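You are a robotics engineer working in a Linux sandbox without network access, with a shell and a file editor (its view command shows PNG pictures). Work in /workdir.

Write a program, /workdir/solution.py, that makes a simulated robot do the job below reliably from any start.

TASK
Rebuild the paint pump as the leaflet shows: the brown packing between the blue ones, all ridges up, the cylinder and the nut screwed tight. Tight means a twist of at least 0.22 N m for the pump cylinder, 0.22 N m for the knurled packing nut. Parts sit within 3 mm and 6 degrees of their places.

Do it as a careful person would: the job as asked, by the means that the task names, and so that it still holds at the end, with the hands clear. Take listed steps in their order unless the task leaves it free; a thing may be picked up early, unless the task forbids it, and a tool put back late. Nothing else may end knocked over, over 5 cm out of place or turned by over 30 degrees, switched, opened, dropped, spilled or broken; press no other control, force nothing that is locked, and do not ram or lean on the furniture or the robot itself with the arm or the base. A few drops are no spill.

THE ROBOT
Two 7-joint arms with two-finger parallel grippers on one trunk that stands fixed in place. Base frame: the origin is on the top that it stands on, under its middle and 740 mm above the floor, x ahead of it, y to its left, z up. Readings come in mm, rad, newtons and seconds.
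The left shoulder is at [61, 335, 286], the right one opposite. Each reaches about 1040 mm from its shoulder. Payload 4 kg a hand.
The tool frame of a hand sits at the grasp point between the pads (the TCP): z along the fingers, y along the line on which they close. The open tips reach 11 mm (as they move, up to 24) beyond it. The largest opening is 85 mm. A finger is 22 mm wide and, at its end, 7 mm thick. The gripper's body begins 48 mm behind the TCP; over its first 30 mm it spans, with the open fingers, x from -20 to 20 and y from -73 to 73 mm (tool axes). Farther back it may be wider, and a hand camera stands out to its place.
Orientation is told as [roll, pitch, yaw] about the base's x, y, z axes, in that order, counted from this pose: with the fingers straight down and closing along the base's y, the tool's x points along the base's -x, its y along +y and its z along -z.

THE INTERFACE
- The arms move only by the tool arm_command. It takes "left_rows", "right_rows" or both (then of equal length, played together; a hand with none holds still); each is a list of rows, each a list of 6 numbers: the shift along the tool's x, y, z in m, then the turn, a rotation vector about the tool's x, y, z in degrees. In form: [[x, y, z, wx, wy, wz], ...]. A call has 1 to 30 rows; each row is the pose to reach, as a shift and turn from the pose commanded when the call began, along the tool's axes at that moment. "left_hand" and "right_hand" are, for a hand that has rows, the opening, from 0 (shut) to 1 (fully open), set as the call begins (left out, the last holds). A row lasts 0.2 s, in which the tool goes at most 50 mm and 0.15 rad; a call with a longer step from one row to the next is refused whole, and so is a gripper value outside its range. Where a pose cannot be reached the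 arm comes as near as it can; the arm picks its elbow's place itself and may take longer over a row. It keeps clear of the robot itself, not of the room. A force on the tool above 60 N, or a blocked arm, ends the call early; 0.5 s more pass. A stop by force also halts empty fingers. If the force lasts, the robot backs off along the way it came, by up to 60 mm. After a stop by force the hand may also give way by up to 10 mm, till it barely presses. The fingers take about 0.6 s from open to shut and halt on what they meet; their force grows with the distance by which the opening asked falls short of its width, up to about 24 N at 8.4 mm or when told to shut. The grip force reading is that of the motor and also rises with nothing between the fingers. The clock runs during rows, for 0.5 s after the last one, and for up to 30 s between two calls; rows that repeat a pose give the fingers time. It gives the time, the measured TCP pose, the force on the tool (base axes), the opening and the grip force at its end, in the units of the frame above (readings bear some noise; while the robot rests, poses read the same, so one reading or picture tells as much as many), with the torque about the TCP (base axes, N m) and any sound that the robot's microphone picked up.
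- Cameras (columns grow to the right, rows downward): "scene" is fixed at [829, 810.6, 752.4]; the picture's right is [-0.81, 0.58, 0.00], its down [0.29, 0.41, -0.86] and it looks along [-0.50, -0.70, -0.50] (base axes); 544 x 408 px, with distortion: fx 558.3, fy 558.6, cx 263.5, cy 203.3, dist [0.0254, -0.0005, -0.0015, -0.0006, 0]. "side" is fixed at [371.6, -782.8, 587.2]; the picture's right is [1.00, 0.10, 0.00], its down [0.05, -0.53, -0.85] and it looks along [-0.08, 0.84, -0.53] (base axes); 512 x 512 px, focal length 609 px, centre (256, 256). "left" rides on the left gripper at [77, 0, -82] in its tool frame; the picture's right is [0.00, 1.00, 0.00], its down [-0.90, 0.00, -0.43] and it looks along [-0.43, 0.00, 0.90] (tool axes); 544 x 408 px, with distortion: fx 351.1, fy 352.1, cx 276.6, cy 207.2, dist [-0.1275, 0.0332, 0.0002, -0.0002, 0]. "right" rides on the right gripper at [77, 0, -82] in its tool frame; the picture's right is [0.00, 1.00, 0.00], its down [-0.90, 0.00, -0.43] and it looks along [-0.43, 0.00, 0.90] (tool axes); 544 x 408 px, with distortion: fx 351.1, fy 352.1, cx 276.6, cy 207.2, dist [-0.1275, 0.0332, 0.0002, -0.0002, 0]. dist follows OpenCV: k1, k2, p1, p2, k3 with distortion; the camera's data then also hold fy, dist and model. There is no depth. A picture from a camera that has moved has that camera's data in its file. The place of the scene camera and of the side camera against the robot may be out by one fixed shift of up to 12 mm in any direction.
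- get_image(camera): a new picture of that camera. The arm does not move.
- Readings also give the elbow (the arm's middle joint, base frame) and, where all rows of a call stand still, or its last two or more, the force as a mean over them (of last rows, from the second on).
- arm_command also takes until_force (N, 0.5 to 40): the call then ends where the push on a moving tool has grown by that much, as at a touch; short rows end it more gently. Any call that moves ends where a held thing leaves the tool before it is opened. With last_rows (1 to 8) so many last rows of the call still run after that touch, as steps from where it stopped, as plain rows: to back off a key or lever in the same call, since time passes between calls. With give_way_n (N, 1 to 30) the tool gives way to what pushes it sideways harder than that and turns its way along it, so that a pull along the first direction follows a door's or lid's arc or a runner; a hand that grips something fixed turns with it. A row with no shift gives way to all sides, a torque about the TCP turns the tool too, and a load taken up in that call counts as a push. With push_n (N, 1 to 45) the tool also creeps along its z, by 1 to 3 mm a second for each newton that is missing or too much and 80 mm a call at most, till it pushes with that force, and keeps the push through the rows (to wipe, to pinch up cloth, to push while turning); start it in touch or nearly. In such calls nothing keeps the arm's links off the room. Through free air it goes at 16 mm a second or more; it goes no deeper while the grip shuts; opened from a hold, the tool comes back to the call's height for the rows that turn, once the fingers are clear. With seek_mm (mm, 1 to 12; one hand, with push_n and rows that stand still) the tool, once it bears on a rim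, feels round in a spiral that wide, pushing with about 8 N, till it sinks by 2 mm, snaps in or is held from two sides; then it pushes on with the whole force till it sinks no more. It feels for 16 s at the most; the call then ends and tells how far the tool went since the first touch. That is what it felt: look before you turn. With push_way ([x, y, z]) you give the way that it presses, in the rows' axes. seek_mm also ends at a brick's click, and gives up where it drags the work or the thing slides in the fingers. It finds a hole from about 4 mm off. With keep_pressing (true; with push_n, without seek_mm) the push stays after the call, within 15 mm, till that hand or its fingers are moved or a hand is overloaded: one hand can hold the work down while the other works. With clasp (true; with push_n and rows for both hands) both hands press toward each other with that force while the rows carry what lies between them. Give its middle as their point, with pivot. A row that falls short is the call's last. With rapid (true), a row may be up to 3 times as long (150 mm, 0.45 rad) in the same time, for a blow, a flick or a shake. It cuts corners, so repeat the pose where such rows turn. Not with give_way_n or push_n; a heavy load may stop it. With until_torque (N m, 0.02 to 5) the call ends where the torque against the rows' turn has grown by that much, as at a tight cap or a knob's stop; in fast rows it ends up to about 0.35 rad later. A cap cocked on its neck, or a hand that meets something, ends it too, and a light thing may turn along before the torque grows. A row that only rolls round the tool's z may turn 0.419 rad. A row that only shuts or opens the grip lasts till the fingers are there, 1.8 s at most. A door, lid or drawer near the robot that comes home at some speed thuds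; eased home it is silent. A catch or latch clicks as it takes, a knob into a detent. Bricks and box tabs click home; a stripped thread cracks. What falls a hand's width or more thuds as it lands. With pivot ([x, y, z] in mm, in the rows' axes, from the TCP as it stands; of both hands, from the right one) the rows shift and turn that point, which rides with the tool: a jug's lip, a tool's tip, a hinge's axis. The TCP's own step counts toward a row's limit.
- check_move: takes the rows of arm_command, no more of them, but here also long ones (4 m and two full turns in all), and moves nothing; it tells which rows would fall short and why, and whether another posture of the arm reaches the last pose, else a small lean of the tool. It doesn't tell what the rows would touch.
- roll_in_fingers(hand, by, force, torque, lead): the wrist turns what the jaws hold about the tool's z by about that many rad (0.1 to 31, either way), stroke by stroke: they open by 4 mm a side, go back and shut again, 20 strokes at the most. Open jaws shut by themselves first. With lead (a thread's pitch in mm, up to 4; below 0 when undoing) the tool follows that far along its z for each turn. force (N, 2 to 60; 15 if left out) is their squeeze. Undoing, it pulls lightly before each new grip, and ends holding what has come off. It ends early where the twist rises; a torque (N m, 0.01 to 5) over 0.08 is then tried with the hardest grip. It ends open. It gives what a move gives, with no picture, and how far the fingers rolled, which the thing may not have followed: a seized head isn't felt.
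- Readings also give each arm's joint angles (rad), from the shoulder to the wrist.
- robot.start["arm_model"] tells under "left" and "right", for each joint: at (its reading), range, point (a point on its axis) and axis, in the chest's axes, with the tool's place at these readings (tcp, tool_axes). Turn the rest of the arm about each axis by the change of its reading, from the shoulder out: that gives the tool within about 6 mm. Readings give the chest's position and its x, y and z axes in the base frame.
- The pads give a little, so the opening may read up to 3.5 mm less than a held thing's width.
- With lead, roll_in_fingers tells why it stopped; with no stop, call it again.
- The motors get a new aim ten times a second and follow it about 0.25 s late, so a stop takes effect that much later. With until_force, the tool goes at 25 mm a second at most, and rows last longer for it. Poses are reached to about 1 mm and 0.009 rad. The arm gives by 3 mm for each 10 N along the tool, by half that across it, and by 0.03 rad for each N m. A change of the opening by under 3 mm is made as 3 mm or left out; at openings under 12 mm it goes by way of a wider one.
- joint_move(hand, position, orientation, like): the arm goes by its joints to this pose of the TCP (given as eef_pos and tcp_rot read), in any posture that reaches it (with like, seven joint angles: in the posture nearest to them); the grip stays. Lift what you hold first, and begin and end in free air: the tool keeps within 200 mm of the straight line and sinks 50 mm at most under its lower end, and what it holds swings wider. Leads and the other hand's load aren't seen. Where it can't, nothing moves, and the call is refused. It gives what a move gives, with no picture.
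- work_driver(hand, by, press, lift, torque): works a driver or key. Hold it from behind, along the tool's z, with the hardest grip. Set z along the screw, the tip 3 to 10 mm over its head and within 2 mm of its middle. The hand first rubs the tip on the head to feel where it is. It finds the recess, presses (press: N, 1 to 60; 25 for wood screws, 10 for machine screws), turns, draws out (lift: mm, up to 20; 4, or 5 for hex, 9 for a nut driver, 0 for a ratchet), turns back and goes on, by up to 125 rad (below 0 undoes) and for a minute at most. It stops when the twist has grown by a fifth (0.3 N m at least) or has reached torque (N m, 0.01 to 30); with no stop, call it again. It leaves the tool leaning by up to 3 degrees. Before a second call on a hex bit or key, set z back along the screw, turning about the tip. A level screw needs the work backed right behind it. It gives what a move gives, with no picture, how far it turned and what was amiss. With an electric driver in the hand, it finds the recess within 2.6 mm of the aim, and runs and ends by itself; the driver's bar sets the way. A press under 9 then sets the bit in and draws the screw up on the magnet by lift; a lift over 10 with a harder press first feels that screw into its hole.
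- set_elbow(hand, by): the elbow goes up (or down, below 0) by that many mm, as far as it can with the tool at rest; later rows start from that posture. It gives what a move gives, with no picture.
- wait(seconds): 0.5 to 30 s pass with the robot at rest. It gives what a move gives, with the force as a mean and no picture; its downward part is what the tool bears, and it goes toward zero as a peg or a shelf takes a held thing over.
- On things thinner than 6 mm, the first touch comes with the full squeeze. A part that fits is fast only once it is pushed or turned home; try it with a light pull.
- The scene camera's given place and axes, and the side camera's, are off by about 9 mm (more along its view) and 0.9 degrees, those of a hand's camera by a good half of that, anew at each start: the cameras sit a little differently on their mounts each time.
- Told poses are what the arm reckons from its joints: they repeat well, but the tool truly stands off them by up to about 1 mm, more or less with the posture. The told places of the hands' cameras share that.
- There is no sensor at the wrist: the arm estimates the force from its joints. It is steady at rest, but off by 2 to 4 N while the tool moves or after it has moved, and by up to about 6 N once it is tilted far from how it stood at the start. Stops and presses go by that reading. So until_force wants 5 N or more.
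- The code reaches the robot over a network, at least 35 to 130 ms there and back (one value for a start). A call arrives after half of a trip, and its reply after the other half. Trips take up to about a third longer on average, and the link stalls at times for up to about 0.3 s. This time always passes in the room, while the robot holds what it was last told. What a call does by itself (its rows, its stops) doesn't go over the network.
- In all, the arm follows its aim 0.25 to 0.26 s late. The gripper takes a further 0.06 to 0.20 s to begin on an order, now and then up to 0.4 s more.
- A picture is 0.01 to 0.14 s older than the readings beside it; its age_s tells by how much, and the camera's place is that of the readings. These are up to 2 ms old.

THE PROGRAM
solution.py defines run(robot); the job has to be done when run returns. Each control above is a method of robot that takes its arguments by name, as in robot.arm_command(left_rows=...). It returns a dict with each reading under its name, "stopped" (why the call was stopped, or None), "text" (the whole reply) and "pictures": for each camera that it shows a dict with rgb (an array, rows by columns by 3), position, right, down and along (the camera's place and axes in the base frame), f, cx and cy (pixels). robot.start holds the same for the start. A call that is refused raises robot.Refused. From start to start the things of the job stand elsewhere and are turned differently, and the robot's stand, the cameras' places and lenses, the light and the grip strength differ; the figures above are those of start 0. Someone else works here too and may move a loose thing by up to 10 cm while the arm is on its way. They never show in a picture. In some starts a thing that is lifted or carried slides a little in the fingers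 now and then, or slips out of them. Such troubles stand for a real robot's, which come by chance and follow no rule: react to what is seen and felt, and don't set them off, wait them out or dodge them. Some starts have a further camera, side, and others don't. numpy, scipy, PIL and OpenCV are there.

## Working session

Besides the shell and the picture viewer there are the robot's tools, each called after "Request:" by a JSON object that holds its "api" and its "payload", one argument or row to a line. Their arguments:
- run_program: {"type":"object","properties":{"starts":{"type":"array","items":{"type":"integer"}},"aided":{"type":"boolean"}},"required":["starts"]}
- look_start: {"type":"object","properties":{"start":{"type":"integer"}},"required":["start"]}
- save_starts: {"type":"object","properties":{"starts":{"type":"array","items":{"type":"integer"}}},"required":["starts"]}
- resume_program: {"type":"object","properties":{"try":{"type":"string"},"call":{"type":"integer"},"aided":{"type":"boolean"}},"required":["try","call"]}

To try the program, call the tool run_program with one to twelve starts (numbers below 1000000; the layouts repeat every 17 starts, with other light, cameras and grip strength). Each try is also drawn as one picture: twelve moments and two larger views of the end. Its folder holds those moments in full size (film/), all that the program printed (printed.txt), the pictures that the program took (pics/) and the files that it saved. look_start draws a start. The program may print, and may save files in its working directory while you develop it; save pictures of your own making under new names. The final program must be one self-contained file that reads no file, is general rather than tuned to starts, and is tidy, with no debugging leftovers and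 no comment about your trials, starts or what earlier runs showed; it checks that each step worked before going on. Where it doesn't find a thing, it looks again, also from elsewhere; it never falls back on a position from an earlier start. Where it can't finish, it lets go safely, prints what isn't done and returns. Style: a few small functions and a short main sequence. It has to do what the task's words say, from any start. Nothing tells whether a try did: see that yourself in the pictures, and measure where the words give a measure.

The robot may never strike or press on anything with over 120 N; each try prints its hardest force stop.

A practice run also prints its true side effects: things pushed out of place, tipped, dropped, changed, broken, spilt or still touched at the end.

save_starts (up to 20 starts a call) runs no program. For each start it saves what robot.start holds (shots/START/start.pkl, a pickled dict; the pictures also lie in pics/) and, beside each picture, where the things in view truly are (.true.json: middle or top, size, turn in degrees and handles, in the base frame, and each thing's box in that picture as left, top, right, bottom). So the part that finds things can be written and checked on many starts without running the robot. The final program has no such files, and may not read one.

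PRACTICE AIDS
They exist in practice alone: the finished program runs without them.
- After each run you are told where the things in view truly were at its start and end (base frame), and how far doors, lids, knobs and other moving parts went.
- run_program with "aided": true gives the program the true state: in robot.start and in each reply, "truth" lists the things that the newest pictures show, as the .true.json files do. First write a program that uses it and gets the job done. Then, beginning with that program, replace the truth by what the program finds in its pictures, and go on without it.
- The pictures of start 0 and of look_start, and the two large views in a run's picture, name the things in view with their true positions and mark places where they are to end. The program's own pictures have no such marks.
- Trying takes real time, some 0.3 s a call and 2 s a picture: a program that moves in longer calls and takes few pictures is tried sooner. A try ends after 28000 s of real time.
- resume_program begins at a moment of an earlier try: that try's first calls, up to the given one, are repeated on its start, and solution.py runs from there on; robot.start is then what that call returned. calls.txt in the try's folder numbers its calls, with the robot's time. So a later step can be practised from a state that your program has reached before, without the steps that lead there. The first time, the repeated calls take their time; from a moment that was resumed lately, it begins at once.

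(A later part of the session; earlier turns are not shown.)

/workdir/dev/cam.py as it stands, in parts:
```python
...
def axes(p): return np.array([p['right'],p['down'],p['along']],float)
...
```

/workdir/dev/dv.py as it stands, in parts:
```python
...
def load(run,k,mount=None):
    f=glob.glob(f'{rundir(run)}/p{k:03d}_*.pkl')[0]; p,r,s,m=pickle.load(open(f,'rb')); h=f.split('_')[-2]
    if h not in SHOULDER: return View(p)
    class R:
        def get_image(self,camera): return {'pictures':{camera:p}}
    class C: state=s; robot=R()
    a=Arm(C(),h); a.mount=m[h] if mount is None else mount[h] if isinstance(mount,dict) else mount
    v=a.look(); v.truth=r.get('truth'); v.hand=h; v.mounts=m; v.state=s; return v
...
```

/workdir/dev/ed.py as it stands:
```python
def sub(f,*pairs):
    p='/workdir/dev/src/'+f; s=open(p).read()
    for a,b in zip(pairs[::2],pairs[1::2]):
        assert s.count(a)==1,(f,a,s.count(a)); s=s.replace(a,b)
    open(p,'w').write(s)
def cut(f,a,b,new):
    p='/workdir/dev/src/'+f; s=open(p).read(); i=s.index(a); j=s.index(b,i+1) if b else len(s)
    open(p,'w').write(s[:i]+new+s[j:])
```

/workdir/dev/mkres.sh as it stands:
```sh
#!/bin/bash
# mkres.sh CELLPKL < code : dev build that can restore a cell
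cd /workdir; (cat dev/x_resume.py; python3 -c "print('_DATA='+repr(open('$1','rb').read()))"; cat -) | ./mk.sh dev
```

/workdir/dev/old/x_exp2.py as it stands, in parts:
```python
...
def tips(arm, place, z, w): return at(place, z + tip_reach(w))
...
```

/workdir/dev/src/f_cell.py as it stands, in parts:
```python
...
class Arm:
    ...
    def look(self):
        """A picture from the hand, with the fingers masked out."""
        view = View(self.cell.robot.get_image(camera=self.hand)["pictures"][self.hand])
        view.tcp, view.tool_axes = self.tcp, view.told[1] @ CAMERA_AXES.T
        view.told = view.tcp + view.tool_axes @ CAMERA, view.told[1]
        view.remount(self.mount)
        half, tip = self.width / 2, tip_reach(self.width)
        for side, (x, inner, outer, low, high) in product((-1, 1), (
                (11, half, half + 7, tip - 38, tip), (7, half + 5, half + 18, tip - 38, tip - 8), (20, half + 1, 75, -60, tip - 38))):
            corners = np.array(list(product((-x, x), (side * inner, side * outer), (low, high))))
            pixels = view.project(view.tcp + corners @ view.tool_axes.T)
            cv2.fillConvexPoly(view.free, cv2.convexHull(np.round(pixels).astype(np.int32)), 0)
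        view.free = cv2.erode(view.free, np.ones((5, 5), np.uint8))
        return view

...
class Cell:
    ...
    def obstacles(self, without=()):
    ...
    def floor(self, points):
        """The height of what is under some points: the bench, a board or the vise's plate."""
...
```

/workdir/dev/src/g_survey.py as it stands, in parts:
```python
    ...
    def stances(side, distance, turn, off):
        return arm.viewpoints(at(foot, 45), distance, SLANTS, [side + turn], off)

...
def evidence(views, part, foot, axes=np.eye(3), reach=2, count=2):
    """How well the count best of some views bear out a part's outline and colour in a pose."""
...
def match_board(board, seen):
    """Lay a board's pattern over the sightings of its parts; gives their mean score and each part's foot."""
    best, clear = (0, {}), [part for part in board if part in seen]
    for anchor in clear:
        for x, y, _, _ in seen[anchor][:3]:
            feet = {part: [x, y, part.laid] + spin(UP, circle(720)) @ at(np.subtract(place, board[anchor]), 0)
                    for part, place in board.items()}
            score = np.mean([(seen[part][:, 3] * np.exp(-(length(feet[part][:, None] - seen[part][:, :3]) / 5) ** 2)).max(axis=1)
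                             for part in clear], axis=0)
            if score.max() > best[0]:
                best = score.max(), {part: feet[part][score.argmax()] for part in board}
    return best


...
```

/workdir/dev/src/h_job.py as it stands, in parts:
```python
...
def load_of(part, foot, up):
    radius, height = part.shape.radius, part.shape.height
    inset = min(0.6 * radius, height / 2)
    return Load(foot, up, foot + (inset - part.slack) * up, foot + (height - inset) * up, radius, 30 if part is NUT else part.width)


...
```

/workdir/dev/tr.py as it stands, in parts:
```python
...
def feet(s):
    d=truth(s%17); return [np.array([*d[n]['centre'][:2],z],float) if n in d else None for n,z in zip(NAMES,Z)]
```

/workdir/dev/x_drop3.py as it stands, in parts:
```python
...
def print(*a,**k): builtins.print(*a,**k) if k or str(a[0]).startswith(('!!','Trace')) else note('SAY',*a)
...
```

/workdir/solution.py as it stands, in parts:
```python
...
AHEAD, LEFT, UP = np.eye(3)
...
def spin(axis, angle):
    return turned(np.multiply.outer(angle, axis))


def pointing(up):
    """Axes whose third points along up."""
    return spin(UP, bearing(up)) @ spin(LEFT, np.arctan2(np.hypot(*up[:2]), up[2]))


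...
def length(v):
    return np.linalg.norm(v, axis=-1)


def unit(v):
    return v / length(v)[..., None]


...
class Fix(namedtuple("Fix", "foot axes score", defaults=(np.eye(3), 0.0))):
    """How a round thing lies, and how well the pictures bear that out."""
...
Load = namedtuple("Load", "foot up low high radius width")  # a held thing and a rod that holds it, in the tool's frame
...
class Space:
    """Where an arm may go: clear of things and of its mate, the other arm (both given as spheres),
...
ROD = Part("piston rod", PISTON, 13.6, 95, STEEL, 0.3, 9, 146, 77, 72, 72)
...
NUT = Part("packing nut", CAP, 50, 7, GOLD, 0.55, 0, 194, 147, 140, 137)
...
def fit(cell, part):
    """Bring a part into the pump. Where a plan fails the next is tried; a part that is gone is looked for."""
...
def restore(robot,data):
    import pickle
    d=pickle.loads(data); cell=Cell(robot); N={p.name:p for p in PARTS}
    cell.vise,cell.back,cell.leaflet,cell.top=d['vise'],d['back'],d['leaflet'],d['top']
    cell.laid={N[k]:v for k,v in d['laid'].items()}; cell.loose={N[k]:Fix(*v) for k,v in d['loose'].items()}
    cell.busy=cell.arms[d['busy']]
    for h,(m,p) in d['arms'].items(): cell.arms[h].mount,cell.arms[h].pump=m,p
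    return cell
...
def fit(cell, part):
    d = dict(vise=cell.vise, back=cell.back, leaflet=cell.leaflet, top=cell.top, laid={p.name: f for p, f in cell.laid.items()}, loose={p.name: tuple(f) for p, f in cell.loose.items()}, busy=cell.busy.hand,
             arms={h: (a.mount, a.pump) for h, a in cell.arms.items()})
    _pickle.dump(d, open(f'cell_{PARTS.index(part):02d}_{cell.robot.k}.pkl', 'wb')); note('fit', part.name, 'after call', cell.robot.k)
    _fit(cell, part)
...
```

```bash
cd /workdir && ls runs/047_start77/cell_05*; cat > /tmp/res1.py <<'E'
def run(robot):
    cell=restore(robot,_DATA)
    cell.busy=cell.arms['right']
    up=unit(np.array([0.46,0.88,-0.04]))
    cell.loose[ROD]=Fix(np.array([294.89,-10.97,9.08])-61*up,pointing(up))
    fit(cell,ROD)
E
dev/mkres.sh runs/047_start77/cell_05_*.pkl < /tmp/res1.py; python3 -c "import ast;ast.parse(open('solution.py').read())"; cat dev/src/c_arm.py
```

```text
runs/047_start77/cell_05_198.pkl


# ---------------------------------------------------------------- the arms' geometry

UPPER_ARM, FOREARM, HAND = 420.8, 314.4, 309.5
JOINT_LIMITS = np.array([3.054, 2.199, 3.054, 2.53, 3.054, 2.042, 3.054])
JOINT_EASE = np.array([2.5, 1.7, 2.4, 2.4, 2.2, 1.7, 1.5])  # beyond these the elbow is apt to swing
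SHOULDER = {"left": np.array([60.0, 330, 286]), "right": np.array([60.0, -330, 286])}
SENSE = {"left": np.array([-1.0, 1, 1, 1, 1, 1, 1]), "right": np.array([1.0, 1, -1, 1, -1, 1, -1])}
SWIVELS = np.linspace(-0.9, 0.9, 13)
CAMERA = np.array([77.0, 0, -82])
CAMERA_TILT = 0.4456
CAMERA_AXES = spin(LEFT, -CAMERA_TILT) @ spin(UP, np.pi / 2)  # right, down and along, in the tool's frame


def tip_reach(width):
    """How far the fingertips stand beyond the TCP at an opening."""
    return np.sqrt(57.15 ** 2 - (width / 2 - 5.3) ** 2) - 33.05


def hand_axes(side, lean=0.0):
    """Fingers down, the camera toward the bearing side, the hand's top leaning that way by lean."""
    return spin(UP, side - np.pi) @ spin(LEFT, -lean) @ DOWN


def hand_boxes(width):
    """The fingers, the gripper and its camera: lowest and highest corners in the tool's frame."""
    y = width / 2
    return np.array([[[-11, -y - 9, -15], [11, y + 9, 24]], [[-20, -y - 34, -80], [20, y + 34, -15]],
                     [[-30, -45, -95], [30, 45, -78]], [[-38, -38, -145], [38, 38, -90]],
                     [[30, -18, -125], [98, 18, -76]], [[-56, -22, -122], [-30, 22, -80]],
                     [[0, -46, -170], [78, 46, -138]]])


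def skeleton(hand, joints):
    """Elbow, wrist, TCP and tool axes of postures."""
    a = (joints * SENSE[hand]).T
    upper = spin(UP, a[0]) @ spin(LEFT, a[1])
    fore = upper @ spin(UP, a[2]) @ spin(LEFT, a[3])
    axes = fore @ spin(UP, a[4]) @ spin(LEFT, a[5]) @ spin(UP, a[6] + np.pi)
    elbow = SHOULDER[hand] + UPPER_ARM * upper[..., 2]
    wrist = elbow + FOREARM * fore[..., 2]
    return elbow, wrist, wrist + HAND * axes[..., 2], axes


def postures(hand, tcp, axes):
    """The joint angles for a pose, by the elbow's swivel and by the eight ways to bend the arm."""
    reach = tcp - HAND * axes[:, 2] - SHOULDER[hand]
    span, line = length(reach), unit(reach)
    over = unit(UP - line[2] * line)
    along = (UPPER_ARM ** 2 - FOREARM ** 2 + span ** 2) / (2 * span)
    upper = along * line + np.sqrt(UPPER_ARM ** 2 - along ** 2) * (
        np.outer(np.cos(SWIVELS), over) + np.outer(np.sin(SWIVELS), np.cross(line, over)))
    frame, angles = np.tile(np.eye(3), (len(SWIVELS), 1, 1)), []
    for link in (upper, reach - upper, axes[:, 2], -axes[:, 0]):
        x, y, z = (link[..., None] * frame).sum(axis=1).T
        angles += [np.arctan2(y, x), np.arctan2(np.hypot(x, y), z)]
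        frame = frame @ spin(UP, angles[-2]) @ spin(LEFT, angles[-1])
    flips = np.array(list(product((0, 1), repeat=3))) @ np.eye(7)[1::2]
    shifts = np.pi * (np.roll(flips, 1, axis=1) + np.roll(flips, -1, axis=1))
    return wrap(np.array(angles[:7]).T[:, None] * (1 - 2 * flips) + shifts) * SENSE[hand]


def beads(a, b, radius):
    """Spheres (x, y, z, radius) that fill a rod from a to b."""
    n = int(length(np.subtract(b, a)) / (0.8 * radius)) + 2
    return np.c_[np.linspace(a, b, n), np.full(n, radius)]


def arm_beads(hand, joints):
    elbow, wrist, tcp, axes = skeleton(hand, joints)
    return np.vstack([beads(SHOULDER[hand], elbow, 56), beads(elbow, wrist, 54), beads(wrist, tcp - 170 * axes[:, 2], 50),
                      beads(tcp - 170 * axes[:, 2], tcp - 40 * axes[:, 2], 75), beads(tcp, tcp + axes @ CAMERA, 45)])


# The mast with a fence behind it, so that the arms pass in front; its foot; the arms' own feet.
TRUNK = np.vstack([beads([-6, 0, 100], [-110, 0, 1000], 23), beads([-85, 0, 80], [-85, 0, 90], 40),
                   *(beads([x, 0, 300], [x - 60, 0, 800], 40) for x in (-120, -260)),
                   *(beads([66, y, 98], [-60, y, 84], 10) for y in (-17, 0, 17)),
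                   *(beads(at(p, 22), at(0.6 * p, 62), 23) for p in 31 * toward(circle(9))),
                   *(beads(at(p, 0), p, 52) for p in SHOULDER.values())])


def rod_gap(a, b, radius, spheres):
    """The least distances from rods to a set of spheres."""
    offset, along = spheres[:, :3] - a[:, None], (b - a)[:, None]
    share = np.clip((offset * along).sum(axis=2) / (1e-6 + (along * along).sum(axis=2)), 0, 1)
    return (length(offset - share[..., None] * along) - spheres[:, 3]).min(axis=1) - radius


def hand_gap(tcp, axes, width, spheres):
    """The least distances from the hand, in several poses, to a set of spheres."""
    near = spheres[(length(spheres[:, :3] - tcp[:, None]) - spheres[:, 3]).min(axis=0) < 230]
    local, boxes = ((near[:, :3] - tcp[:, None]) @ axes)[:, :, None], hand_boxes(width)
    outside = np.maximum(np.maximum(boxes[:, 0] - local, local - boxes[:, 1]), 0)
    return (length(outside) - near[:, 3:]).min(axis=(1, 2), initial=60)
```

Request:
{"api": "resume_program", "payload": {
  "try": "047_start77",
  "call": 233
}}

```text
start 77: the program ran to its end; ended at 922 s after 120 calls; force stops 0; side effects: none; picture: runs/049_start77/film.png
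truly, at the start (base frame, mm): valve seat middle [191.0, -196.0, 22.0], turned -44.0 degrees; valve ball middle [141.0, -148.0, 26.0], turned -44.0 degrees; ball guide middle [90.0, -100.0, 21.0], turned -44.0 degrees; black seal middle [220.0, -130.0, 21.0], turned -44.0 degrees; piston rod middle [156.0, -66.0, 70.0], turned -44.0 degrees; green gland middle [410.0, -654.0, 22.0], turned -33.0 degrees; blue packing middle [338.0, -525.0, 21.0], turned -33.0 degrees; brown packing middle [355.0, -619.0, 21.0], turned -33.0 degrees; blue packing middle [392.0, -560.0, 21.0], turned -33.0 degrees; brass gland middle [447.0, -595.0, 23.0], turned -33.0 degrees; pump cylinder middle [357.0, -169.0, 52.0], turned -38.0 degrees; knurled packing nut middle [452.0, -429.0, 13.0], turned -18.0 degrees; packing board middle [374.0, -589.0, 11.0], turned -33.0 degrees; leaflet middle [549.0, -120.0, 133.0], turned -41.0 degrees
truly, at the end (base frame, mm): valve seat middle [294.0, -315.0, 41.0], turned -44.0 degrees; valve ball middle [294.0, -315.0, 49.0], turned -48.0 degrees; ball guide middle [294.0, -315.0, 56.0], turned -43.0 degrees; black seal middle [294.0, -316.0, 40.0], turned -48.0 degrees; piston rod middle [294.0, -315.0, 133.0], turned -30.0 degrees; green gland middle [410.0, -654.0, 22.0], turned -33.0 degrees; blue packing middle [338.0, -525.0, 21.0], turned -33.0 degrees; brown packing middle [355.0, -619.0, 21.0], turned -33.0 degrees; blue packing middle [392.0, -560.0, 21.0], turned -33.0 degrees; brass gland middle [447.0, -595.0, 23.0], turned -33.0 degrees; pump cylinder middle [293.0, -315.0, 94.0], turned -83.0 degrees; knurled packing nut middle [452.0, -429.0, 13.0], turned -18.0 degrees; leaflet middle [549.0, -120.0, 133.0], turned -41.0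 degrees; valve parts board middle [164.0, -124.0, 15.0], turned -44.0 degrees; packing board middle [374.0, -589.0, 11.0], turned -33.0 degrees
Trying another way: the left arm finds no clear way.
Trying another way: the left arm finds no clear way.
Trying another way: the left arm finds no clear way.
Trying another way: the left arm finds no clear way.
Trying another way: the left arm finds no clear way.
```

```bash
cd /workdir && ls runs | tail -4 && cat mk.sh && mkdir -p dev/old/src_049 && cp dev/src/*.py dev/old/src_049/ && ./mk.sh </dev/null && wc -l solution.py && grep -n "note(" solution.py; awk 'length>130{print FILENAME": "FNR": "length}' solution.py; python3 -m pyflakes solution.py 2>&1 | head; python3 - <<'E'
import ast,re,collections
src=open('solution.py').read(); t=ast.parse(src)
words=collections.Counter(re.findall(r'[A-Za-z_]\w*',src))
names=set()
for n in ast.walk(t):
    if isinstance(n,(ast.FunctionDef,ast.ClassDef)): names.add(n.name)
    if isinstance(n,ast.Name) and isinstance(n.ctx,ast.Store): names.add(n.id)
    if isinstance(n,ast.Attribute) and isinstance(n.ctx,ast.Store): names.add(n.attr)
    if isinstance(n,ast.alias): names.add(n.name)
    if isinstance(n,ast.arg): names.add(n.arg)
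print('once:',[n for n in names if words[n]<2])
print(sorted(((n.end_lineno-n.lineno+1,n.name) for n in ast.walk(t) if isinstance(n,ast.FunctionDef)),reverse=True)[:10])
E
```

```text
047_start81
047_start82
048_start80
049_start77
#!/bin/bash
# ./mk.sh [dev]  : build solution.py from the sources (+ stdin); dev adds the logging wrapper
cd /workdir; cat dev/src/[a-h]_*.py - > /tmp/sol.py
if [ "$1" = dev ]; then cat /tmp/sol.py dev/log.py > solution.py; else grep -v '^ *note(' /tmp/sol.py > solution.py; fi
python3 -c "import ast;ast.parse(open('solution.py').read())"
1545 solution.py
solution.py: 633: 139
solution.py: 722: 134
solution.py: 1196: 132
solution.py: 1237: 146
python3.13: No module named pyflakes
once: ['numpy']
[(38, 'search'), (29, 'stance'), (29, 'routes'), (28, 'fit'), (27, 'roll_clear'), (26, 'survey'), (25, 'calibrate'), (24, 'place'), (24, 'identify'), (22, 'lay_down')]
```

```bash
cd /workdir && awk 'length>128{print FNR": "$0}' solution.py; grep -n -i -E "start [0-9]|trial|earlier run|debug|TODO|pickle|open\(" solution.py
```

```text
633:         return Space(self.hand, self.cell.obstacles(without), mate, self.cell.vise, self.cell.back, width or self.width, load or self.load)
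722:                 (11, half, half + 7, tip - 38, tip), (7, half + 5, half + 18, tip - 38, tip - 8), (20, half + 1, 75, -60, tip - 38))):
931:             score = np.mean([(seen[part][:, 3] * np.exp(-(length(feet[part][:, None] - seen[part][:, :3]) / 5) ** 2)).max(axis=1)
1077:         yield Fix(foot, max(plane @ spin(LEFT, np.arange(0, 2.4, 0.04)), key=lambda axes: evidence(views, ROD, foot, axes, 2, 3)))
1196:     return Load(foot, up, foot + (inset - part.slack) * up, foot + (height - inset) * up, radius, 30 if part is NUT else part.width)
1237:         return np.maximum(arm.cell.floor(tips) - tips[:, 2], 0).sum() + 8 * (axes[:, 1] @ arm.cell.missed) ** 2 + 140 * (axes[:, 1] @ lie.up) ** 2
1425:             stances = [s._replace(cost=s.cost + 30 * lean ** 2) for lean in LEANS for s in arm.stances(space, way, [lean], sides)]
```

```bash
cd /workdir && python3 - <<'E'
import sys; sys.path.insert(0,'dev')
from ed import sub
sub('f_cell.py','''        return Space(self.hand, self.cell.obstacles(without), mate, self.cell.vise, self.cell.back, width or self.width, load or self.load)
''','''        return Space(self.hand, self.cell.obstacles(without), mate, self.cell.vise, self.cell.back,
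                     width or self.width, load or self.load)
''','''        for side, (x, inner, outer, low, high) in product((-1, 1), (
                (11, half, half + 7, tip - 38, tip), (7, half + 5, half + 18, tip - 38, tip - 8), (20, half + 1, 75, -60, tip - 38))):
''','''        pad, back = (11, half, half + 7, tip - 38, tip), (7, half + 5, half + 18, tip - 38, tip - 8)
        for side, (x, inner, outer, low, high) in product((-1, 1), (pad, back, (20, half + 1, 75, -60, tip - 38))):
''')
sub('g_survey.py','''    best, clear = (0, {}), [part for part in board if part in seen]
''','''    def support(feet, rows):
        return (rows[:, 3] * np.exp(-(length(feet[:, None] - rows[:, :3]) / 5) ** 2)).max(axis=1)

    best, clear = (0, {}), [part for part in board if part in seen]
''','''            score = np.mean([(seen[part][:, 3] * np.exp(-(length(feet[part][:, None] - seen[part][:, :3]) / 5) ** 2)).max(axis=1)
                             for part in clear], axis=0)
''','''            score = np.mean([support(feet[part], seen[part]) for part in clear], axis=0)
''','''        yield Fix(foot, max(plane @ spin(LEFT, np.arange(0, 2.4, 0.04)), key=lambda axes: evidence(views, ROD, foot, axes, 2, 3)))
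''','''        slopes = plane @ spin(LEFT, np.arange(0, 2.4, 0.04))
        yield Fix(foot, max(slopes, key=lambda axes: evidence(views, ROD, foot, axes, count=3)))
''')
sub('h_job.py','''    inset = min(0.6 * radius, height / 2)
    return Load(foot, up, foot + (inset - part.slack) * up, foot + (height - inset) * up, radius, 30 if part is NUT else part.width)
''','''    inset, least = min(0.6 * radius, height / 2), 30 if part is NUT else part.width  # the nut may slide to its neck
    return Load(foot, up, foot + (inset - part.slack) * up, foot + (height - inset) * up, radius, least)
''','''        return np.maximum(arm.cell.floor(tips) - tips[:, 2], 0).sum() + 8 * (axes[:, 1] @ arm.cell.missed) ** 2 + 140 * (axes[:, 1] @ lie.up) ** 2
''','''        sunk = np.maximum(arm.cell.floor(tips) - tips[:, 2], 0).sum()
        return sunk + 8 * (axes[:, 1] @ arm.cell.missed) ** 2 + 140 * (axes[:, 1] @ lie.up) ** 2
''','''            stances = [s._replace(cost=s.cost + 30 * lean ** 2) for lean in LEANS for s in arm.stances(space, way, [lean], sides)]
''','''            stances = [s._replace(cost=s.cost + 30 * lean ** 2)
                       for lean in LEANS for s in arm.stances(space, way, [lean], sides)]
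''')
E
./mk.sh </dev/null && cp solution.py dev/old/solution_050.py && awk 'length>128' solution.py | wc -l; cat dev/tsurvey.py | head -30; ls shots | head -30 | tr '\n' ' '
```

```text
0
"""survey motions offline with faked vision"""
import sys,time; sys.path.insert(0,'/workdir'); sys.path.insert(0,'/workdir/dev')
import solution as S
from solution import *
from lay import *
import tplan
for s in map(int,sys.argv[1:]):
    _,w=tplan.world(s%17); r=tplan.Fake(start(s)); c=Cell(r); t=time.time(); log=[]
    def get_image(camera):
        a=c.arms[camera]; ax=a.axes@CAMERA_AXES; p=dict(r.start['pictures'][camera]); p.update(position=a.tcp+a.axes@CAMERA,right=ax[:,0],down=ax[:,1],along=ax[:,2]); log.append(camera[0]); return {'pictures':{camera:p}}
    r.get_image=get_image
    r.arm_command=lambda **k:{**r.s,'stopped':None,'text':''}
    S.locate=lambda view,shape,foot,*a,**k:Fix(w.vise,score=.8)
    S.View.edges_near=lambda *a:None
    S.solve_mount=lambda views,edges,mount,foot:(mount,w.vise,.3)
    S.plate_bearing=lambda *a:bearing(w.back)%np.pi
    def fl(cell,views,plate):
        e=w.leaflet[w.leaflet[:,2]<1,:3]; cov=np.any([v.shows(v.project(e)) for v in views],axis=0).mean(); log.append(f'|{cov:.1f}|')
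        if cov>.55: cell.back,cell.leaflet=w.back,w.leaflet
        return cov>.55
    S.find_leaflet=fl
    def fp(cell,views):
        log.append('|')
        for g in [*BOARDS,[CYLINDER],[NUT]]:
            if np.mean([min(2,sum(v.shows(v.project(w.laid[p]+p.shape.height*UP)) and length(v.eye-w.laid[p])<650 for v in views)) for p in g if p in w.laid])>1.5:
                cell.laid.update({p:w.laid.get(p,w.vise) for p in g}); cell.loose.update({p:w.loose[p] for p in g if p in w.laid})
    S.find_parts=fp
    for p in (CYLINDER,NUT): w.laid.setdefault(p,w.vise+[0,100,0]); w.loose.setdefault(p,Fix(w.laid[p]))
    try: survey(c); out='ok'
    except Trouble as e: out=f'!! {e}'
0 1 10 1003 1004 1005 1006 1007 1008 1009 1010 1011 1012 1013 1014 1015 1016 1017 1018 1023 1024 1025 1027 1029 1031 1040 1041 1042 1044 1046 
```

Request:
{"api": "run_program", "payload": {
  "starts": [100,101,102,103,104,105,106,107,108,109,110,111]
}}

```text
start 100: the program ran to its end; ended at 696 s after 340 calls; force stops 0; side effects: none; picture: runs/050_start100/film.png
truly, at the start (base frame, mm): valve seat middle [247.0, -242.0, 22.0], turned 91.0 degrees; valve ball middle [249.0, -312.0, 26.0], turned 91.0 degrees; ball guide middle [251.0, -382.0, 21.0], turned 91.0 degrees; black seal middle [180.0, -269.0, 21.0], turned 91.0 degrees; piston rod middle [180.0, -359.0, 70.0], turned 91.0 degrees; green gland middle [297.0, 175.0, 22.0], turned 89.0 degrees; blue packing middle [224.0, 46.0, 21.0], turned 89.0 degrees; brown packing middle [296.0, 110.0, 21.0], turned 89.0 degrees; blue packing middle [226.0, 111.0, 21.0], turned 89.0 degrees; brass gland middle [227.0, 176.0, 23.0], turned 89.0 degrees; pump cylinder middle [17.0, -172.0, 52.0], turned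 78.0 degrees; knurled packing nut middle [88.0, 114.0, 13.0], turned 71.0 degrees; valve parts board middle [214.0, -313.0, 15.0], turned 91.0 degrees; packing board middle [261.0, 111.0, 11.0], turned 89.0 degrees
truly, at the end (base frame, mm): valve seat middle [115.0, -70.0, 41.0], turned 148.0 degrees; valve ball middle [115.0, -70.0, 49.0], turned 76.0 degrees; ball guide middle [115.0, -70.0, 56.0], turned 137.0 degrees; black seal middle [115.0, -70.0, 40.0], turned 76.0 degrees; piston rod middle [115.0, -70.0, 133.0], turned 61.0 degrees; green gland middle [115.0, -70.0, 127.0], turned 31.0 degrees; blue packing middle [115.0, -70.0, 132.0], turned 73.0 degrees; brown packing middle [114.0, -70.0, 136.0], turned 43.0 degrees; blue packing middle [115.0, -70.0, 140.0], turned 60.0 degrees; brass gland middle [114.0, -70.0, 146.0], turned 58.0 degrees; pump cylinder middle [115.0, -70.0, 94.0], turned 78.0 degrees; knurled packing nut middle [115.0, -70.0, 150.0], turned 30.0 degrees
The pump is rebuilt.

start 101: the program ran to its end; ended at 700 s after 333 calls; force stops 0; side effects: none; picture: runs/050_start101/film.png
truly, at the start (base frame, mm): valve seat middle [231.0, -258.0, 22.0], turned 107.0 degrees; valve ball middle [251.0, -325.0, 26.0], turned 107.0 degrees; ball guide middle [270.0, -392.0, 21.0], turned 107.0 degrees; black seal middle [173.0, -301.0, 21.0], turned 107.0 degrees; piston rod middle [196.0, -388.0, 70.0], turned 107.0 degrees; green gland middle [207.0, 228.0, 22.0], turned 102.0 degrees; blue packing middle [165.0, 87.0, 21.0], turned 102.0 degrees; brown packing middle [220.0, 165.0, 21.0], turned 102.0 degrees; blue packing middle [152.0, 150.0, 21.0], turned 102.0 degrees; brass gland middle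 [139.0, 214.0, 23.0], turned 102.0 degrees; pump cylinder middle [-23.0, -207.0, 52.0], turned 88.0 degrees; knurled packing nut middle [-2.0, 122.0, 13.0], turned 91.0 degrees; valve parts board middle [217.0, -335.0, 15.0], turned 107.0 degrees
truly, at the end (base frame, mm): valve seat middle [115.0, -69.0, 41.0], turned 169.0 degrees; valve ball middle [115.0, -69.0, 49.0], turned 88.0 degrees; ball guide middle [115.0, -70.0, 56.0], turned -134.0 degrees; black seal middle [115.0, -70.0, 40.0], turned 77.0 degrees; piston rod middle [115.0, -70.0, 133.0], turned 106.0 degrees; green gland middle [115.0, -70.0, 127.0], turned 107.0 degrees; blue packing middle [115.0, -70.0, 132.0], turned 82.0 degrees; brown packing middle [115.0, -70.0, 136.0], turned 83.0 degrees; blue packing middle [115.0, -70.0, 140.0], turned 105.0 degrees; brass gland middle [115.0, -71.0, 146.0], turned 103.0 degrees; pump cylinder middle [115.0, -70.0, 94.0], turned 89.0 degrees; knurled packing nut middle [115.0, -70.0, 150.0], turned 19.0 degrees
The pump is rebuilt.

start 102: the program ran to its end; ended at 665 s after 324 calls; force stops 0; side effects: none; picture: runs/050_start102/film.png
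truly, at the start (base frame, mm): valve seat middle [306.0, -144.0, 22.0], turned 80.0 degrees; valve ball middle [294.0, -213.0, 26.0], turned 80.0 degrees; ball guide middle [282.0, -282.0, 21.0], turned 80.0 degrees; black seal middle [235.0, -157.0, 21.0], turned 80.0 degrees; piston rod middle [217.0, -245.0, 70.0], turned 80.0 degrees; green gland middle [302.0, 171.0, 22.0], turned 87.0 degrees; blue packing middle [224.0, 45.0, 21.0], turned 87.0 degrees; brown packing middle [298.0, 106.0, 21.0], turned 87.0 degrees; blue packing middle [228.0, 110.0, 21.0], turned 87.0 degrees; brass gland middle [232.0, 174.0, 23.0], turned 87.0 degrees; pump cylinder middle [-21.0, -145.0, 52.0], turned 69.0 degrees; knurled packing nut middle [48.0, 109.0, 13.0], turned 65.0 degrees; packing board middle [263.0, 108.0, 11.0], turned 87.0 degrees; valve parts board middle [260.0, -207.0, 15.0], turned 80.0 degrees
truly, at the end (base frame, mm): valve seat middle [115.0, -71.0, 41.0], turned 146.0 degrees; valve ball middle [115.0, -71.0, 49.0], turned 65.0 degrees; ball guide middle [115.0, -70.0, 56.0], turned 80.0 degrees; black seal middle [115.0, -71.0, 40.0], turned 154.0 degrees; piston rod middle [115.0, -70.0, 133.0], turned 65.0 degrees; green gland middle [115.0, -71.0, 127.0], turned 27.0 degrees; blue packing middle [115.0, -71.0, 132.0], turned 53.0 degrees; brown packing middle [115.0, -71.0, 136.0], turned 29.0 degrees; blue packing middle [115.0, -70.0, 140.0], turned 54.0 degrees; brass gland middle [115.0, -70.0, 146.0], turned 38.0 degrees; pump cylinder middle [115.0, -70.0, 94.0], turned 85.0 degrees; knurled packing nut middle [115.0, -70.0, 150.0], turned 11.0 degrees
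The pump is rebuilt.

start 103: the program ran to its end; ended at 651 s after 317 calls; force stops 0; side effects: none; picture: runs/050_start103/film.png
truly, at the start (base frame, mm): valve seat middle [263.0, -135.0, 22.0], turned 97.0 degrees; valve ball middle [272.0, -205.0, 26.0], turned 97.0 degrees; ball guide middle [280.0, -274.0, 21.0], turned 97.0 degrees; black seal middle [199.0, -168.0, 21.0], turned 97.0 degrees; piston rod middle [208.0, -258.0, 70.0], turned 97.0 degrees; green gland middle [256.0, 266.0, 22.0], turned 95.0 degrees; blue packing middle [197.0, 131.0, 21.0], turned 95.0 degrees; brown packing middle [262.0, 201.0, 21.0], turned 95.0 degrees; blue packing middle [192.0, 195.0, 21.0], turned 95.0 degrees; brass gland middle [186.0, 260.0, 23.0], turned 95.0 degrees; pump cylinder middle [36.0, -210.0, 52.0], turned 58.0 degrees; knurled packing nut middle [8.0, 90.0, 13.0], turned 88.0 degrees; packing board middle [227.0, 198.0, 11.0], turned 95.0 degrees; valve parts board middle [237.0, -209.0, 15.0], turned 97.0 degrees
truly, at the end (base frame, mm): valve seat middle [115.0, -20.0, 41.0], turned 99.0 degrees; valve ball middle [115.0, -20.0, 49.0], turned 142.0 degrees; black seal middle [115.0, -20.0, 40.0], turned -142.0 degrees; piston rod middle [115.0, -20.0, 133.0], turned 97.0 degrees; green gland middle [115.0, -20.0, 127.0], turned 105.0 degrees; blue packing middle [115.0, -20.0, 132.0], turned 96.0 degrees; brown packing middle [115.0, -20.0, 136.0], turned 110.0 degrees; blue packing middle [115.0, -20.0, 140.0], turned 96.0 degrees; brass gland middle [115.0, -20.0, 146.0], turned 97.0 degrees; pump cylinder middle [115.0, -20.0, 94.0], turned -102.0 degrees; knurled packing nut middle [115.0, -20.0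, 150.0], turned 37.0 degrees
The pump is rebuilt.

start 104: the program ran to its end; ended at 680 s after 322 calls; force stops 0; side effects: none; picture: runs/050_start104/film.png
truly, at the start (base frame, mm): valve seat middle [288.0, -166.0, 22.0], turned 83.0 degrees; valve ball middle [280.0, -235.0, 26.0], turned 83.0 degrees; ball guide middle [271.0, -305.0, 21.0], turned 83.0 degrees; black seal middle [218.0, -182.0, 21.0], turned 83.0 degrees; piston rod middle [205.0, -271.0, 70.0], turned 83.0 degrees; green gland middle [244.0, 249.0, 22.0], turned 97.0 degrees; blue packing middle [190.0, 111.0, 21.0], turned 97.0 degrees; brown packing middle [252.0, 184.0, 21.0], turned 97.0 degrees; blue packing middle [182.0, 176.0, 21.0], turned 97.0 degrees; brass gland middle [175.0, 241.0, 23.0], turned 97.0 degrees; pump cylinder middle [4.0, -193.0, 52.0], turned 55.0 degrees; knurled packing nut middle [50.0, 88.0, 13.0], turned 81.0 degrees; valve parts board middle [245.0, -231.0, 15.0], turned 83.0 degrees; packing board middle [217.0, 180.0, 11.0], turned 97.0 degrees
truly, at the end (base frame, mm): valve seat middle [115.0, -70.0, 41.0], turned 147.0 degrees; valve ball middle [115.0, -70.0, 49.0], turned 68.0 degrees; ball guide middle [115.0, -70.0, 56.0], turned 53.0 degrees; black seal middle [116.0, -70.0, 40.0], turned 37.0 degrees; piston rod middle [115.0, -70.0, 133.0], turned 68.0 degrees; green gland middle [115.0, -70.0, 127.0], turned 97.0 degrees; blue packing middle [115.0, -70.0, 132.0], turned 97.0 degrees; brown packing middle [115.0, -70.0, 136.0], turned 94.0 degrees; blue packing middle [114.0, -70.0, 140.0], turned 91.0 degrees; brass gland middle [115.0, -70.0, 146.0], turned 98.0 degrees; pump cylinder middle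 [115.0, -70.0, 94.0], turned 60.0 degrees; knurled packing nut middle [115.0, -70.0, 150.0], turned 42.0 degrees
The pump is rebuilt.

start 105: the program ran to its end; ended at 681 s after 325 calls; force stops 0; side effects: none; picture: runs/050_start105/film.png
truly, at the start (base frame, mm): valve seat middle [135.0, -234.0, 22.0], turned -39.0 degrees; valve ball middle [80.0, -190.0, 26.0], turned -39.0 degrees; ball guide middle [26.0, -146.0, 21.0], turned -39.0 degrees; black seal middle [158.0, -166.0, 21.0], turned -39.0 degrees; piston rod middle [89.0, -108.0, 70.0], turned -39.0 degrees; green gland middle [412.0, -603.0, 22.0], turned -38.0 degrees; blue packing middle [352.0, -468.0, 21.0], turned -38.0 degrees; brown packing middle [361.0, -563.0, 21.0], turned -38.0 degrees; blue packing middle [404.0, -508.0, 21.0], turned -38.0 degrees; brass gland middle [455.0, -548.0, 23.0], turned -38.0 degrees; pump cylinder middle [313.0, -151.0, 52.0], turned -28.0 degrees; knurled packing nut middle [518.0, -347.0, 13.0], turned -62.0 degrees; leaflet middle [427.0, -31.0, 133.0], turned -50.0 degrees; packing board middle [382.0, -536.0, 11.0], turned -38.0 degrees
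truly, at the end (base frame, mm): valve seat middle [294.0, -314.0, 41.0], turned -18.0 degrees; valve ball middle [294.0, -314.0, 49.0], turned -77.0 degrees; ball guide middle [294.0, -315.0, 56.0], turned -160.0 degrees; black seal middle [294.0, -315.0, 40.0], turned -38.0 degrees; piston rod middle [294.0, -315.0, 133.0], turned -99.0 degrees; green gland middle [293.0, -315.0, 127.0], turned 18.0 degrees; blue packing middle [294.0, -315.0, 132.0], turned -15.0 degrees; brown packing middle [293.0, -316.0, 136.0], turned -13.0 degrees; blue packing middle [294.0, -316.0, 140.0], turned -39.0 degrees; brass gland middle [293.0, -315.0, 146.0], turned -40.0 degrees; pump cylinder middle [293.0, -315.0, 94.0], turned -71.0 degrees; knurled packing nut middle [293.0, -315.0, 150.0], turned -87.0 degrees; leaflet middle [427.0, -31.0, 133.0], turned -50.0 degrees
The pump is rebuilt.

start 106: the program ran to its end; ended at 645 s after 320 calls; force stops 0; side effects: none; picture: runs/050_start106/film.png
truly, at the start (base frame, mm): valve seat middle [144.0, -212.0, 22.0], turned -40.0 degrees; valve ball middle [90.0, -167.0, 26.0], turned -40.0 degrees; ball guide middle [36.0, -123.0, 21.0], turned -40.0 degrees; black seal middle [168.0, -144.0, 21.0], turned -40.0 degrees; piston rod middle [100.0, -85.0, 70.0], turned -40.0 degrees; green gland middle [396.0, -578.0, 22.0], turned -44.0 degrees; blue packing middle [352.0, -437.0, 21.0], turned -44.0 degrees; brown packing middle [349.0, -533.0, 21.0], turned -44.0 degrees; blue packing middle [398.0, -483.0, 21.0], turned -44.0 degrees; brass gland middle [445.0, -528.0, 23.0], turned -44.0 degrees; pump cylinder middle [269.0, -99.0, 52.0], turned -52.0 degrees; knurled packing nut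 middle [450.0, -383.0, 13.0], turned -76.0 degrees; packing board middle [374.0, -508.0, 11.0], turned -44.0 degrees; leaflet middle [538.0, -208.0, 133.0], turned -50.0 degrees
truly, at the end (base frame, mm): valve seat middle [293.0, -314.0, 41.0], turned -49.0 degrees; valve ball middle [293.0, -314.0, 49.0], turned -42.0 degrees; ball guide middle [294.0, -314.0, 56.0], turned -11.0 degrees; black seal middle [294.0, -315.0, 40.0], turned -41.0 degrees; piston rod middle [293.0, -315.0, 133.0], turned -115.0 degrees; green gland middle [293.0, -315.0, 127.0], turned 11.0 degrees; brown packing middle [294.0, -315.0, 136.0], turned -23.0 degrees; brass gland middle [294.0, -315.0, 146.0], turned -44.0 degrees; pump cylinder middle [294.0, -315.0, 94.0], turned -109.0 degrees; knurled packing nut middle [294.0, -315.0, 150.0], turned -110.0 degrees
The pump is rebuilt.

start 107: the program ran to its end; ended at 662 s after 316 calls; force stops 0; side effects: none; picture: runs/050_start107/film.png
truly, at the start (base frame, mm): valve seat middle [144.0, -196.0, 22.0], turned -70.0 degrees; valve ball middle [120.0, -130.0, 26.0], turned -70.0 degrees; ball guide middle [96.0, -65.0, 21.0], turned -70.0 degrees; black seal middle [199.0, -149.0, 21.0], turned -70.0 degrees; piston rod middle [170.0, -64.0, 70.0], turned -70.0 degrees; green gland middle [406.0, -596.0, 22.0], turned -35.0 degrees; blue packing middle [341.0, -463.0, 21.0], turned -35.0 degrees; brown packing middle [353.0, -558.0, 21.0], turned -35.0 degrees; blue packing middle [394.0, -501.0, 21.0], turned -35.0 degrees; brass gland middle [447.0, -539.0, 23.0], turned -35.0 degrees; pump cylinder middle [340.0, -180.0, 52.0], turned -79.0 degrees; knurled packing nut middle [445.0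, -286.0, 13.0], turned -16.0 degrees; packing board middle [374.0, -530.0, 11.0], turned -35.0 degrees; leaflet middle [530.0, -81.0, 133.0], turned -32.0 degrees
truly, at the end (base frame, mm): valve seat middle [293.0, -315.0, 41.0], turned -69.0 degrees; valve ball middle [293.0, -315.0, 49.0], turned -70.0 degrees; ball guide middle [294.0, -315.0, 56.0], turned -70.0 degrees; black seal middle [294.0, -315.0, 40.0], turned -84.0 degrees; piston rod middle [293.0, -315.0, 133.0], turned -130.0 degrees; green gland middle [293.0, -315.0, 127.0], turned 6.0 degrees; blue packing middle [294.0, -314.0, 132.0], turned 10.0 degrees; brown packing middle [294.0, -315.0, 136.0], turned 21.0 degrees; blue packing middle [293.0, -315.0, 140.0], turned -7.0 degrees; brass gland middle [293.0, -315.0, 146.0], turned -9.0 degrees; pump cylinder middle [294.0, -315.0, 94.0], turned -116.0 degrees; knurled packing nut middle [294.0, -315.0, 150.0], turned -34.0 degrees; leaflet middle [530.0, -81.0, 133.0], turned -32.0 degrees; valve parts board middle [153.0, -118.0, 15.0], turned -70.0 degrees
The pump is rebuilt.

start 108: the program ran to its end; ended at 673 s after 343 calls; force stops 0; side effects: none; picture: runs/050_start108/film.png
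truly, at the start (base frame, mm): valve seat middle [274.0, -124.0, 22.0], turned 88.0 degrees; valve ball middle [271.0, -194.0, 26.0], turned 88.0 degrees; ball guide middle [268.0, -264.0, 21.0], turned 88.0 degrees; black seal middle [205.0, -146.0, 21.0], turned 88.0 degrees; piston rod middle [200.0, -236.0, 70.0], turned 88.0 degrees; green gland middle [258.0, 327.0, 22.0], turned 78.0 degrees; blue packing middle [162.0, 214.0, 21.0], turned 78.0 degrees; brown packing middle [244.0, 263.0, 21.0], turned 78.0 degrees; blue packing middle [175.0, 278.0, 21.0], turned 78.0 degrees; brass gland middle [189.0, 341.0, 23.0], turned 78.0 degrees; pump cylinder middle [69.0, -188.0, 52.0], turned 105.0 degrees; knurled packing nut middle [6.0, 101.0, 13.0], turned 94.0 degrees; valve parts board middle [236.0, -193.0, 15.0], turned 88.0 degrees; packing board middle [210.0, 271.0, 11.0], turned 78.0 degrees
truly, at the end (base frame, mm): valve seat middle [115.0, 30.0, 41.0], turned 99.0 degrees; valve ball middle [115.0, 30.0, 49.0], turned 167.0 degrees; ball guide middle [115.0, 30.0, 56.0], turned 162.0 degrees; black seal middle [115.0, 30.0, 40.0], turned 72.0 degrees; piston rod middle [115.0, 30.0, 133.0], turned 71.0 degrees; green gland middle [115.0, 30.0, 127.0], turned 92.0 degrees; blue packing middle [114.0, 30.0, 132.0], turned 72.0 degrees; brown packing middle [115.0, 30.0, 136.0], turned 79.0 degrees; blue packing middle [115.0, 31.0, 140.0], turned 75.0 degrees; brass gland middle [115.0, 31.0, 146.0], turned 78.0 degrees; pump cylinder middle [115.0, 30.0, 94.0], turned 79.0 degrees; knurled packing nut middle [115.0, 30.0, 150.0], turned 28.0 degrees
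Trying another way: the left arm finds no clear way.
The pump is rebuilt.

start 109: the program ran to its end; ended at 669 s after 326 calls; force stops 0; side effects: none; picture: runs/050_start109/film.png
truly, at the start (base frame, mm): valve seat middle [122.0, -222.0, 22.0], turned -49.0 degrees; valve ball middle [76.0, -169.0, 26.0], turned -49.0 degrees; ball guide middle [30.0, -116.0, 21.0], turned -49.0 degrees; black seal middle [156.0, -158.0, 21.0], turned -49.0 degrees; piston rod middle [99.0, -89.0, 70.0], turned -49.0 degrees; green gland middle [337.0, -599.0, 22.0], turned -59.0 degrees; blue packing middle [331.0, -452.0, 21.0], turned -59.0 degrees; brown packing middle [304.0, -543.0, 21.0], turned -59.0 degrees; blue packing middle [364.0, -507.0, 21.0], turned -59.0 degrees; brass gland middle [397.0, -563.0, 23.0], turned -59.0 degrees; pump cylinder middle [336.0, -177.0, 52.0], turned -7.0 degrees; knurled packing nut middle [414.0, -402.0, 13.0], turned -44.0 degrees; packing board middle [334.0, -525.0, 11.0], turned -59.0 degrees
truly, at the end (base frame, mm): valve seat middle [294.0, -314.0, 41.0], turned -38.0 degrees; valve ball middle [294.0, -314.0, 49.0], turned -3.0 degrees; ball guide middle [294.0, -315.0, 56.0], turned -124.0 degrees; black seal middle [294.0, -315.0, 40.0], turned -48.0 degrees; piston rod middle [294.0, -314.0, 133.0], turned -123.0 degrees; green gland middle [294.0, -315.0, 127.0], turned -10.0 degrees; blue packing middle [294.0, -314.0, 132.0], turned -33.0 degrees; brown packing middle [294.0, -315.0, 136.0], turned -32.0 degrees; blue packing middle [294.0, -315.0, 140.0], turned -46.0 degrees; brass gland middle [294.0, -315.0, 146.0], turned -44.0 degrees; pump cylinder middle [294.0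, -315.0, 94.0], turned -51.0 degrees; knurled packing nut middle [294.0, -315.0, 150.0], turned -85.0 degrees
The pump is rebuilt.

start 110: the program ran to its end; ended at 707 s after 335 calls; force stops 0; side effects: none; picture: runs/050_start110/film.png
truly, at the start (base frame, mm): valve seat middle [244.0, -208.0, 22.0], turned 93.0 degrees; valve ball middle [248.0, -278.0, 26.0], turned 93.0 degrees; ball guide middle [252.0, -348.0, 21.0], turned 93.0 degrees; black seal middle [178.0, -237.0, 21.0], turned 93.0 degrees; piston rod middle [181.0, -327.0, 70.0], turned 93.0 degrees; green gland middle [254.0, 257.0, 22.0], turned 93.0 degrees; blue packing middle [192.0, 124.0, 21.0], turned 93.0 degrees; brown packing middle [258.0, 193.0, 21.0], turned 93.0 degrees; blue packing middle [188.0, 189.0, 21.0], turned 93.0 degrees; brass gland middle [184.0, 254.0, 23.0], turned 93.0 degrees; pump cylinder middle [-8.0, -189.0, 52.0], turned 100.0 degrees; knurled packing nut middle [89.0, 56.0, 13.0], turned 72.0 degrees; packing board middle [223.0, 191.0, 11.0], turned 93.0 degrees; valve parts board middle [213.0, -280.0, 15.0], turned 93.0 degrees
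truly, at the end (base frame, mm): valve seat middle [115.0, -71.0, 41.0], turned 149.0 degrees; valve ball middle [115.0, -71.0, 49.0], turned 78.0 degrees; ball guide middle [115.0, -71.0, 56.0], turned 48.0 degrees; black seal middle [115.0, -70.0, 40.0], turned 79.0 degrees; piston rod middle [115.0, -70.0, 133.0], turned 63.0 degrees; green gland middle [115.0, -70.0, 127.0], turned 94.0 degrees; blue packing middle [115.0, -70.0, 132.0], turned 108.0 degrees; brown packing middle [115.0, -70.0, 136.0], turned 103.0 degrees; blue packing middle [115.0, -70.0, 140.0], turned 90.0 degrees; brass gland middle [115.0, -70.0, 146.0], turned 94.0 degrees; pump cylinder middle [115.0, -70.0, 94.0], turned 103.0 degrees; knurled packing nut middle [115.0, -70.0, 150.0], turned 55.0 degrees; valve parts board middle [214.0, -280.0, 15.0], turned 93.0 degrees
The pump is rebuilt.

start 111: the program ran to its end; ended at 697 s after 335 calls; force stops 0; side effects: none; picture: runs/050_start111/film.png
truly, at the start (base frame, mm): valve seat middle [191.0, -196.0, 22.0], turned -44.0 degrees; valve ball middle [141.0, -148.0, 26.0], turned -44.0 degrees; ball guide middle [90.0, -100.0, 21.0], turned -44.0 degrees; black seal middle [220.0, -130.0, 21.0], turned -44.0 degrees; piston rod middle [156.0, -66.0, 70.0], turned -44.0 degrees; green gland middle [410.0, -654.0, 22.0], turned -32.0 degrees; blue packing middle [338.0, -525.0, 21.0], turned -32.0 degrees; brown packing middle [355.0, -619.0, 21.0], turned -32.0 degrees; blue packing middle [393.0, -560.0, 21.0], turned -32.0 degrees; brass gland middle [447.0, -595.0, 23.0], turned -32.0 degrees; pump cylinder middle [357.0, -169.0, 52.0], turned -38.0 degrees; knurled packing nut middle [452.0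, -429.0, 13.0], turned -18.0 degrees; packing board middle [374.0, -589.0, 11.0], turned -32.0 degrees
truly, at the end (base frame, mm): valve seat middle [293.0, -315.0, 41.0], turned -44.0 degrees; valve ball middle [293.0, -315.0, 49.0], turned -43.0 degrees; ball guide middle [293.0, -314.0, 56.0], turned -43.0 degrees; black seal middle [293.0, -315.0, 40.0], turned -58.0 degrees; piston rod middle [293.0, -315.0, 133.0], turned -106.0 degrees; green gland middle [293.0, -315.0, 127.0], turned -2.0 degrees; blue packing middle [294.0, -315.0, 132.0], turned 4.0 degrees; brown packing middle [294.0, -315.0, 136.0], turned 49.0 degrees; blue packing middle [293.0, -315.0, 140.0], turned 11.0 degrees; brass gland middle [294.0, -315.0, 146.0], turned 9.0 degrees; pump cylinder middle [294.0, -315.0, 94.0], turned -67.0 degrees; knurled packing nut middle [294.0, -315.0, 150.0], turned -26.0 degrees; packing board middle [374.0, -589.0, 11.0], turned -32.0 degrees; valve parts board middle [165.0, -123.0, 15.0], turned -43.0 degrees
Looking again: the part slipped out of the right hand.
The pump is rebuilt.
```

```bash
cd /workdir && ls runs/050_start106 && head -3 runs/050_start106/calls.txt && python3 - <<'E'
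import sys,glob,json,cv2,numpy as np
sys.path.insert(0,'dev'); from view import mont
ims=[]
def over(s,xy):
    out=[]
    for f in sorted(glob.glob(f'runs/050_start{s}/pics/*.json')):
        if 'true' in f: continue
        d=json.load(open(f))
        if 'left' not in f and 'right' not in f: continue
        out.append((f[:-5]+'.png',d))
    return out
for s,xy in ((103,(115,-20)),(106,(294,-315))):
    L=over(s,xy); print(s,len(L),list(L[0][1]))
E
```

```text
calls.txt
film
film.png
pics
printed.txt
solution.py
1 4.1 s joint_move
2 4.2 s get_image
3 6.7 s joint_move
103 77 ['position', 'right', 'down', 'along', 'f', 'cx', 'cy', 'fy', 'dist', 'model', 'age_s']
106 77 ['position', 'right', 'down', 'along', 'f', 'cx', 'cy', 'fy', 'dist', 'model', 'age_s']
```

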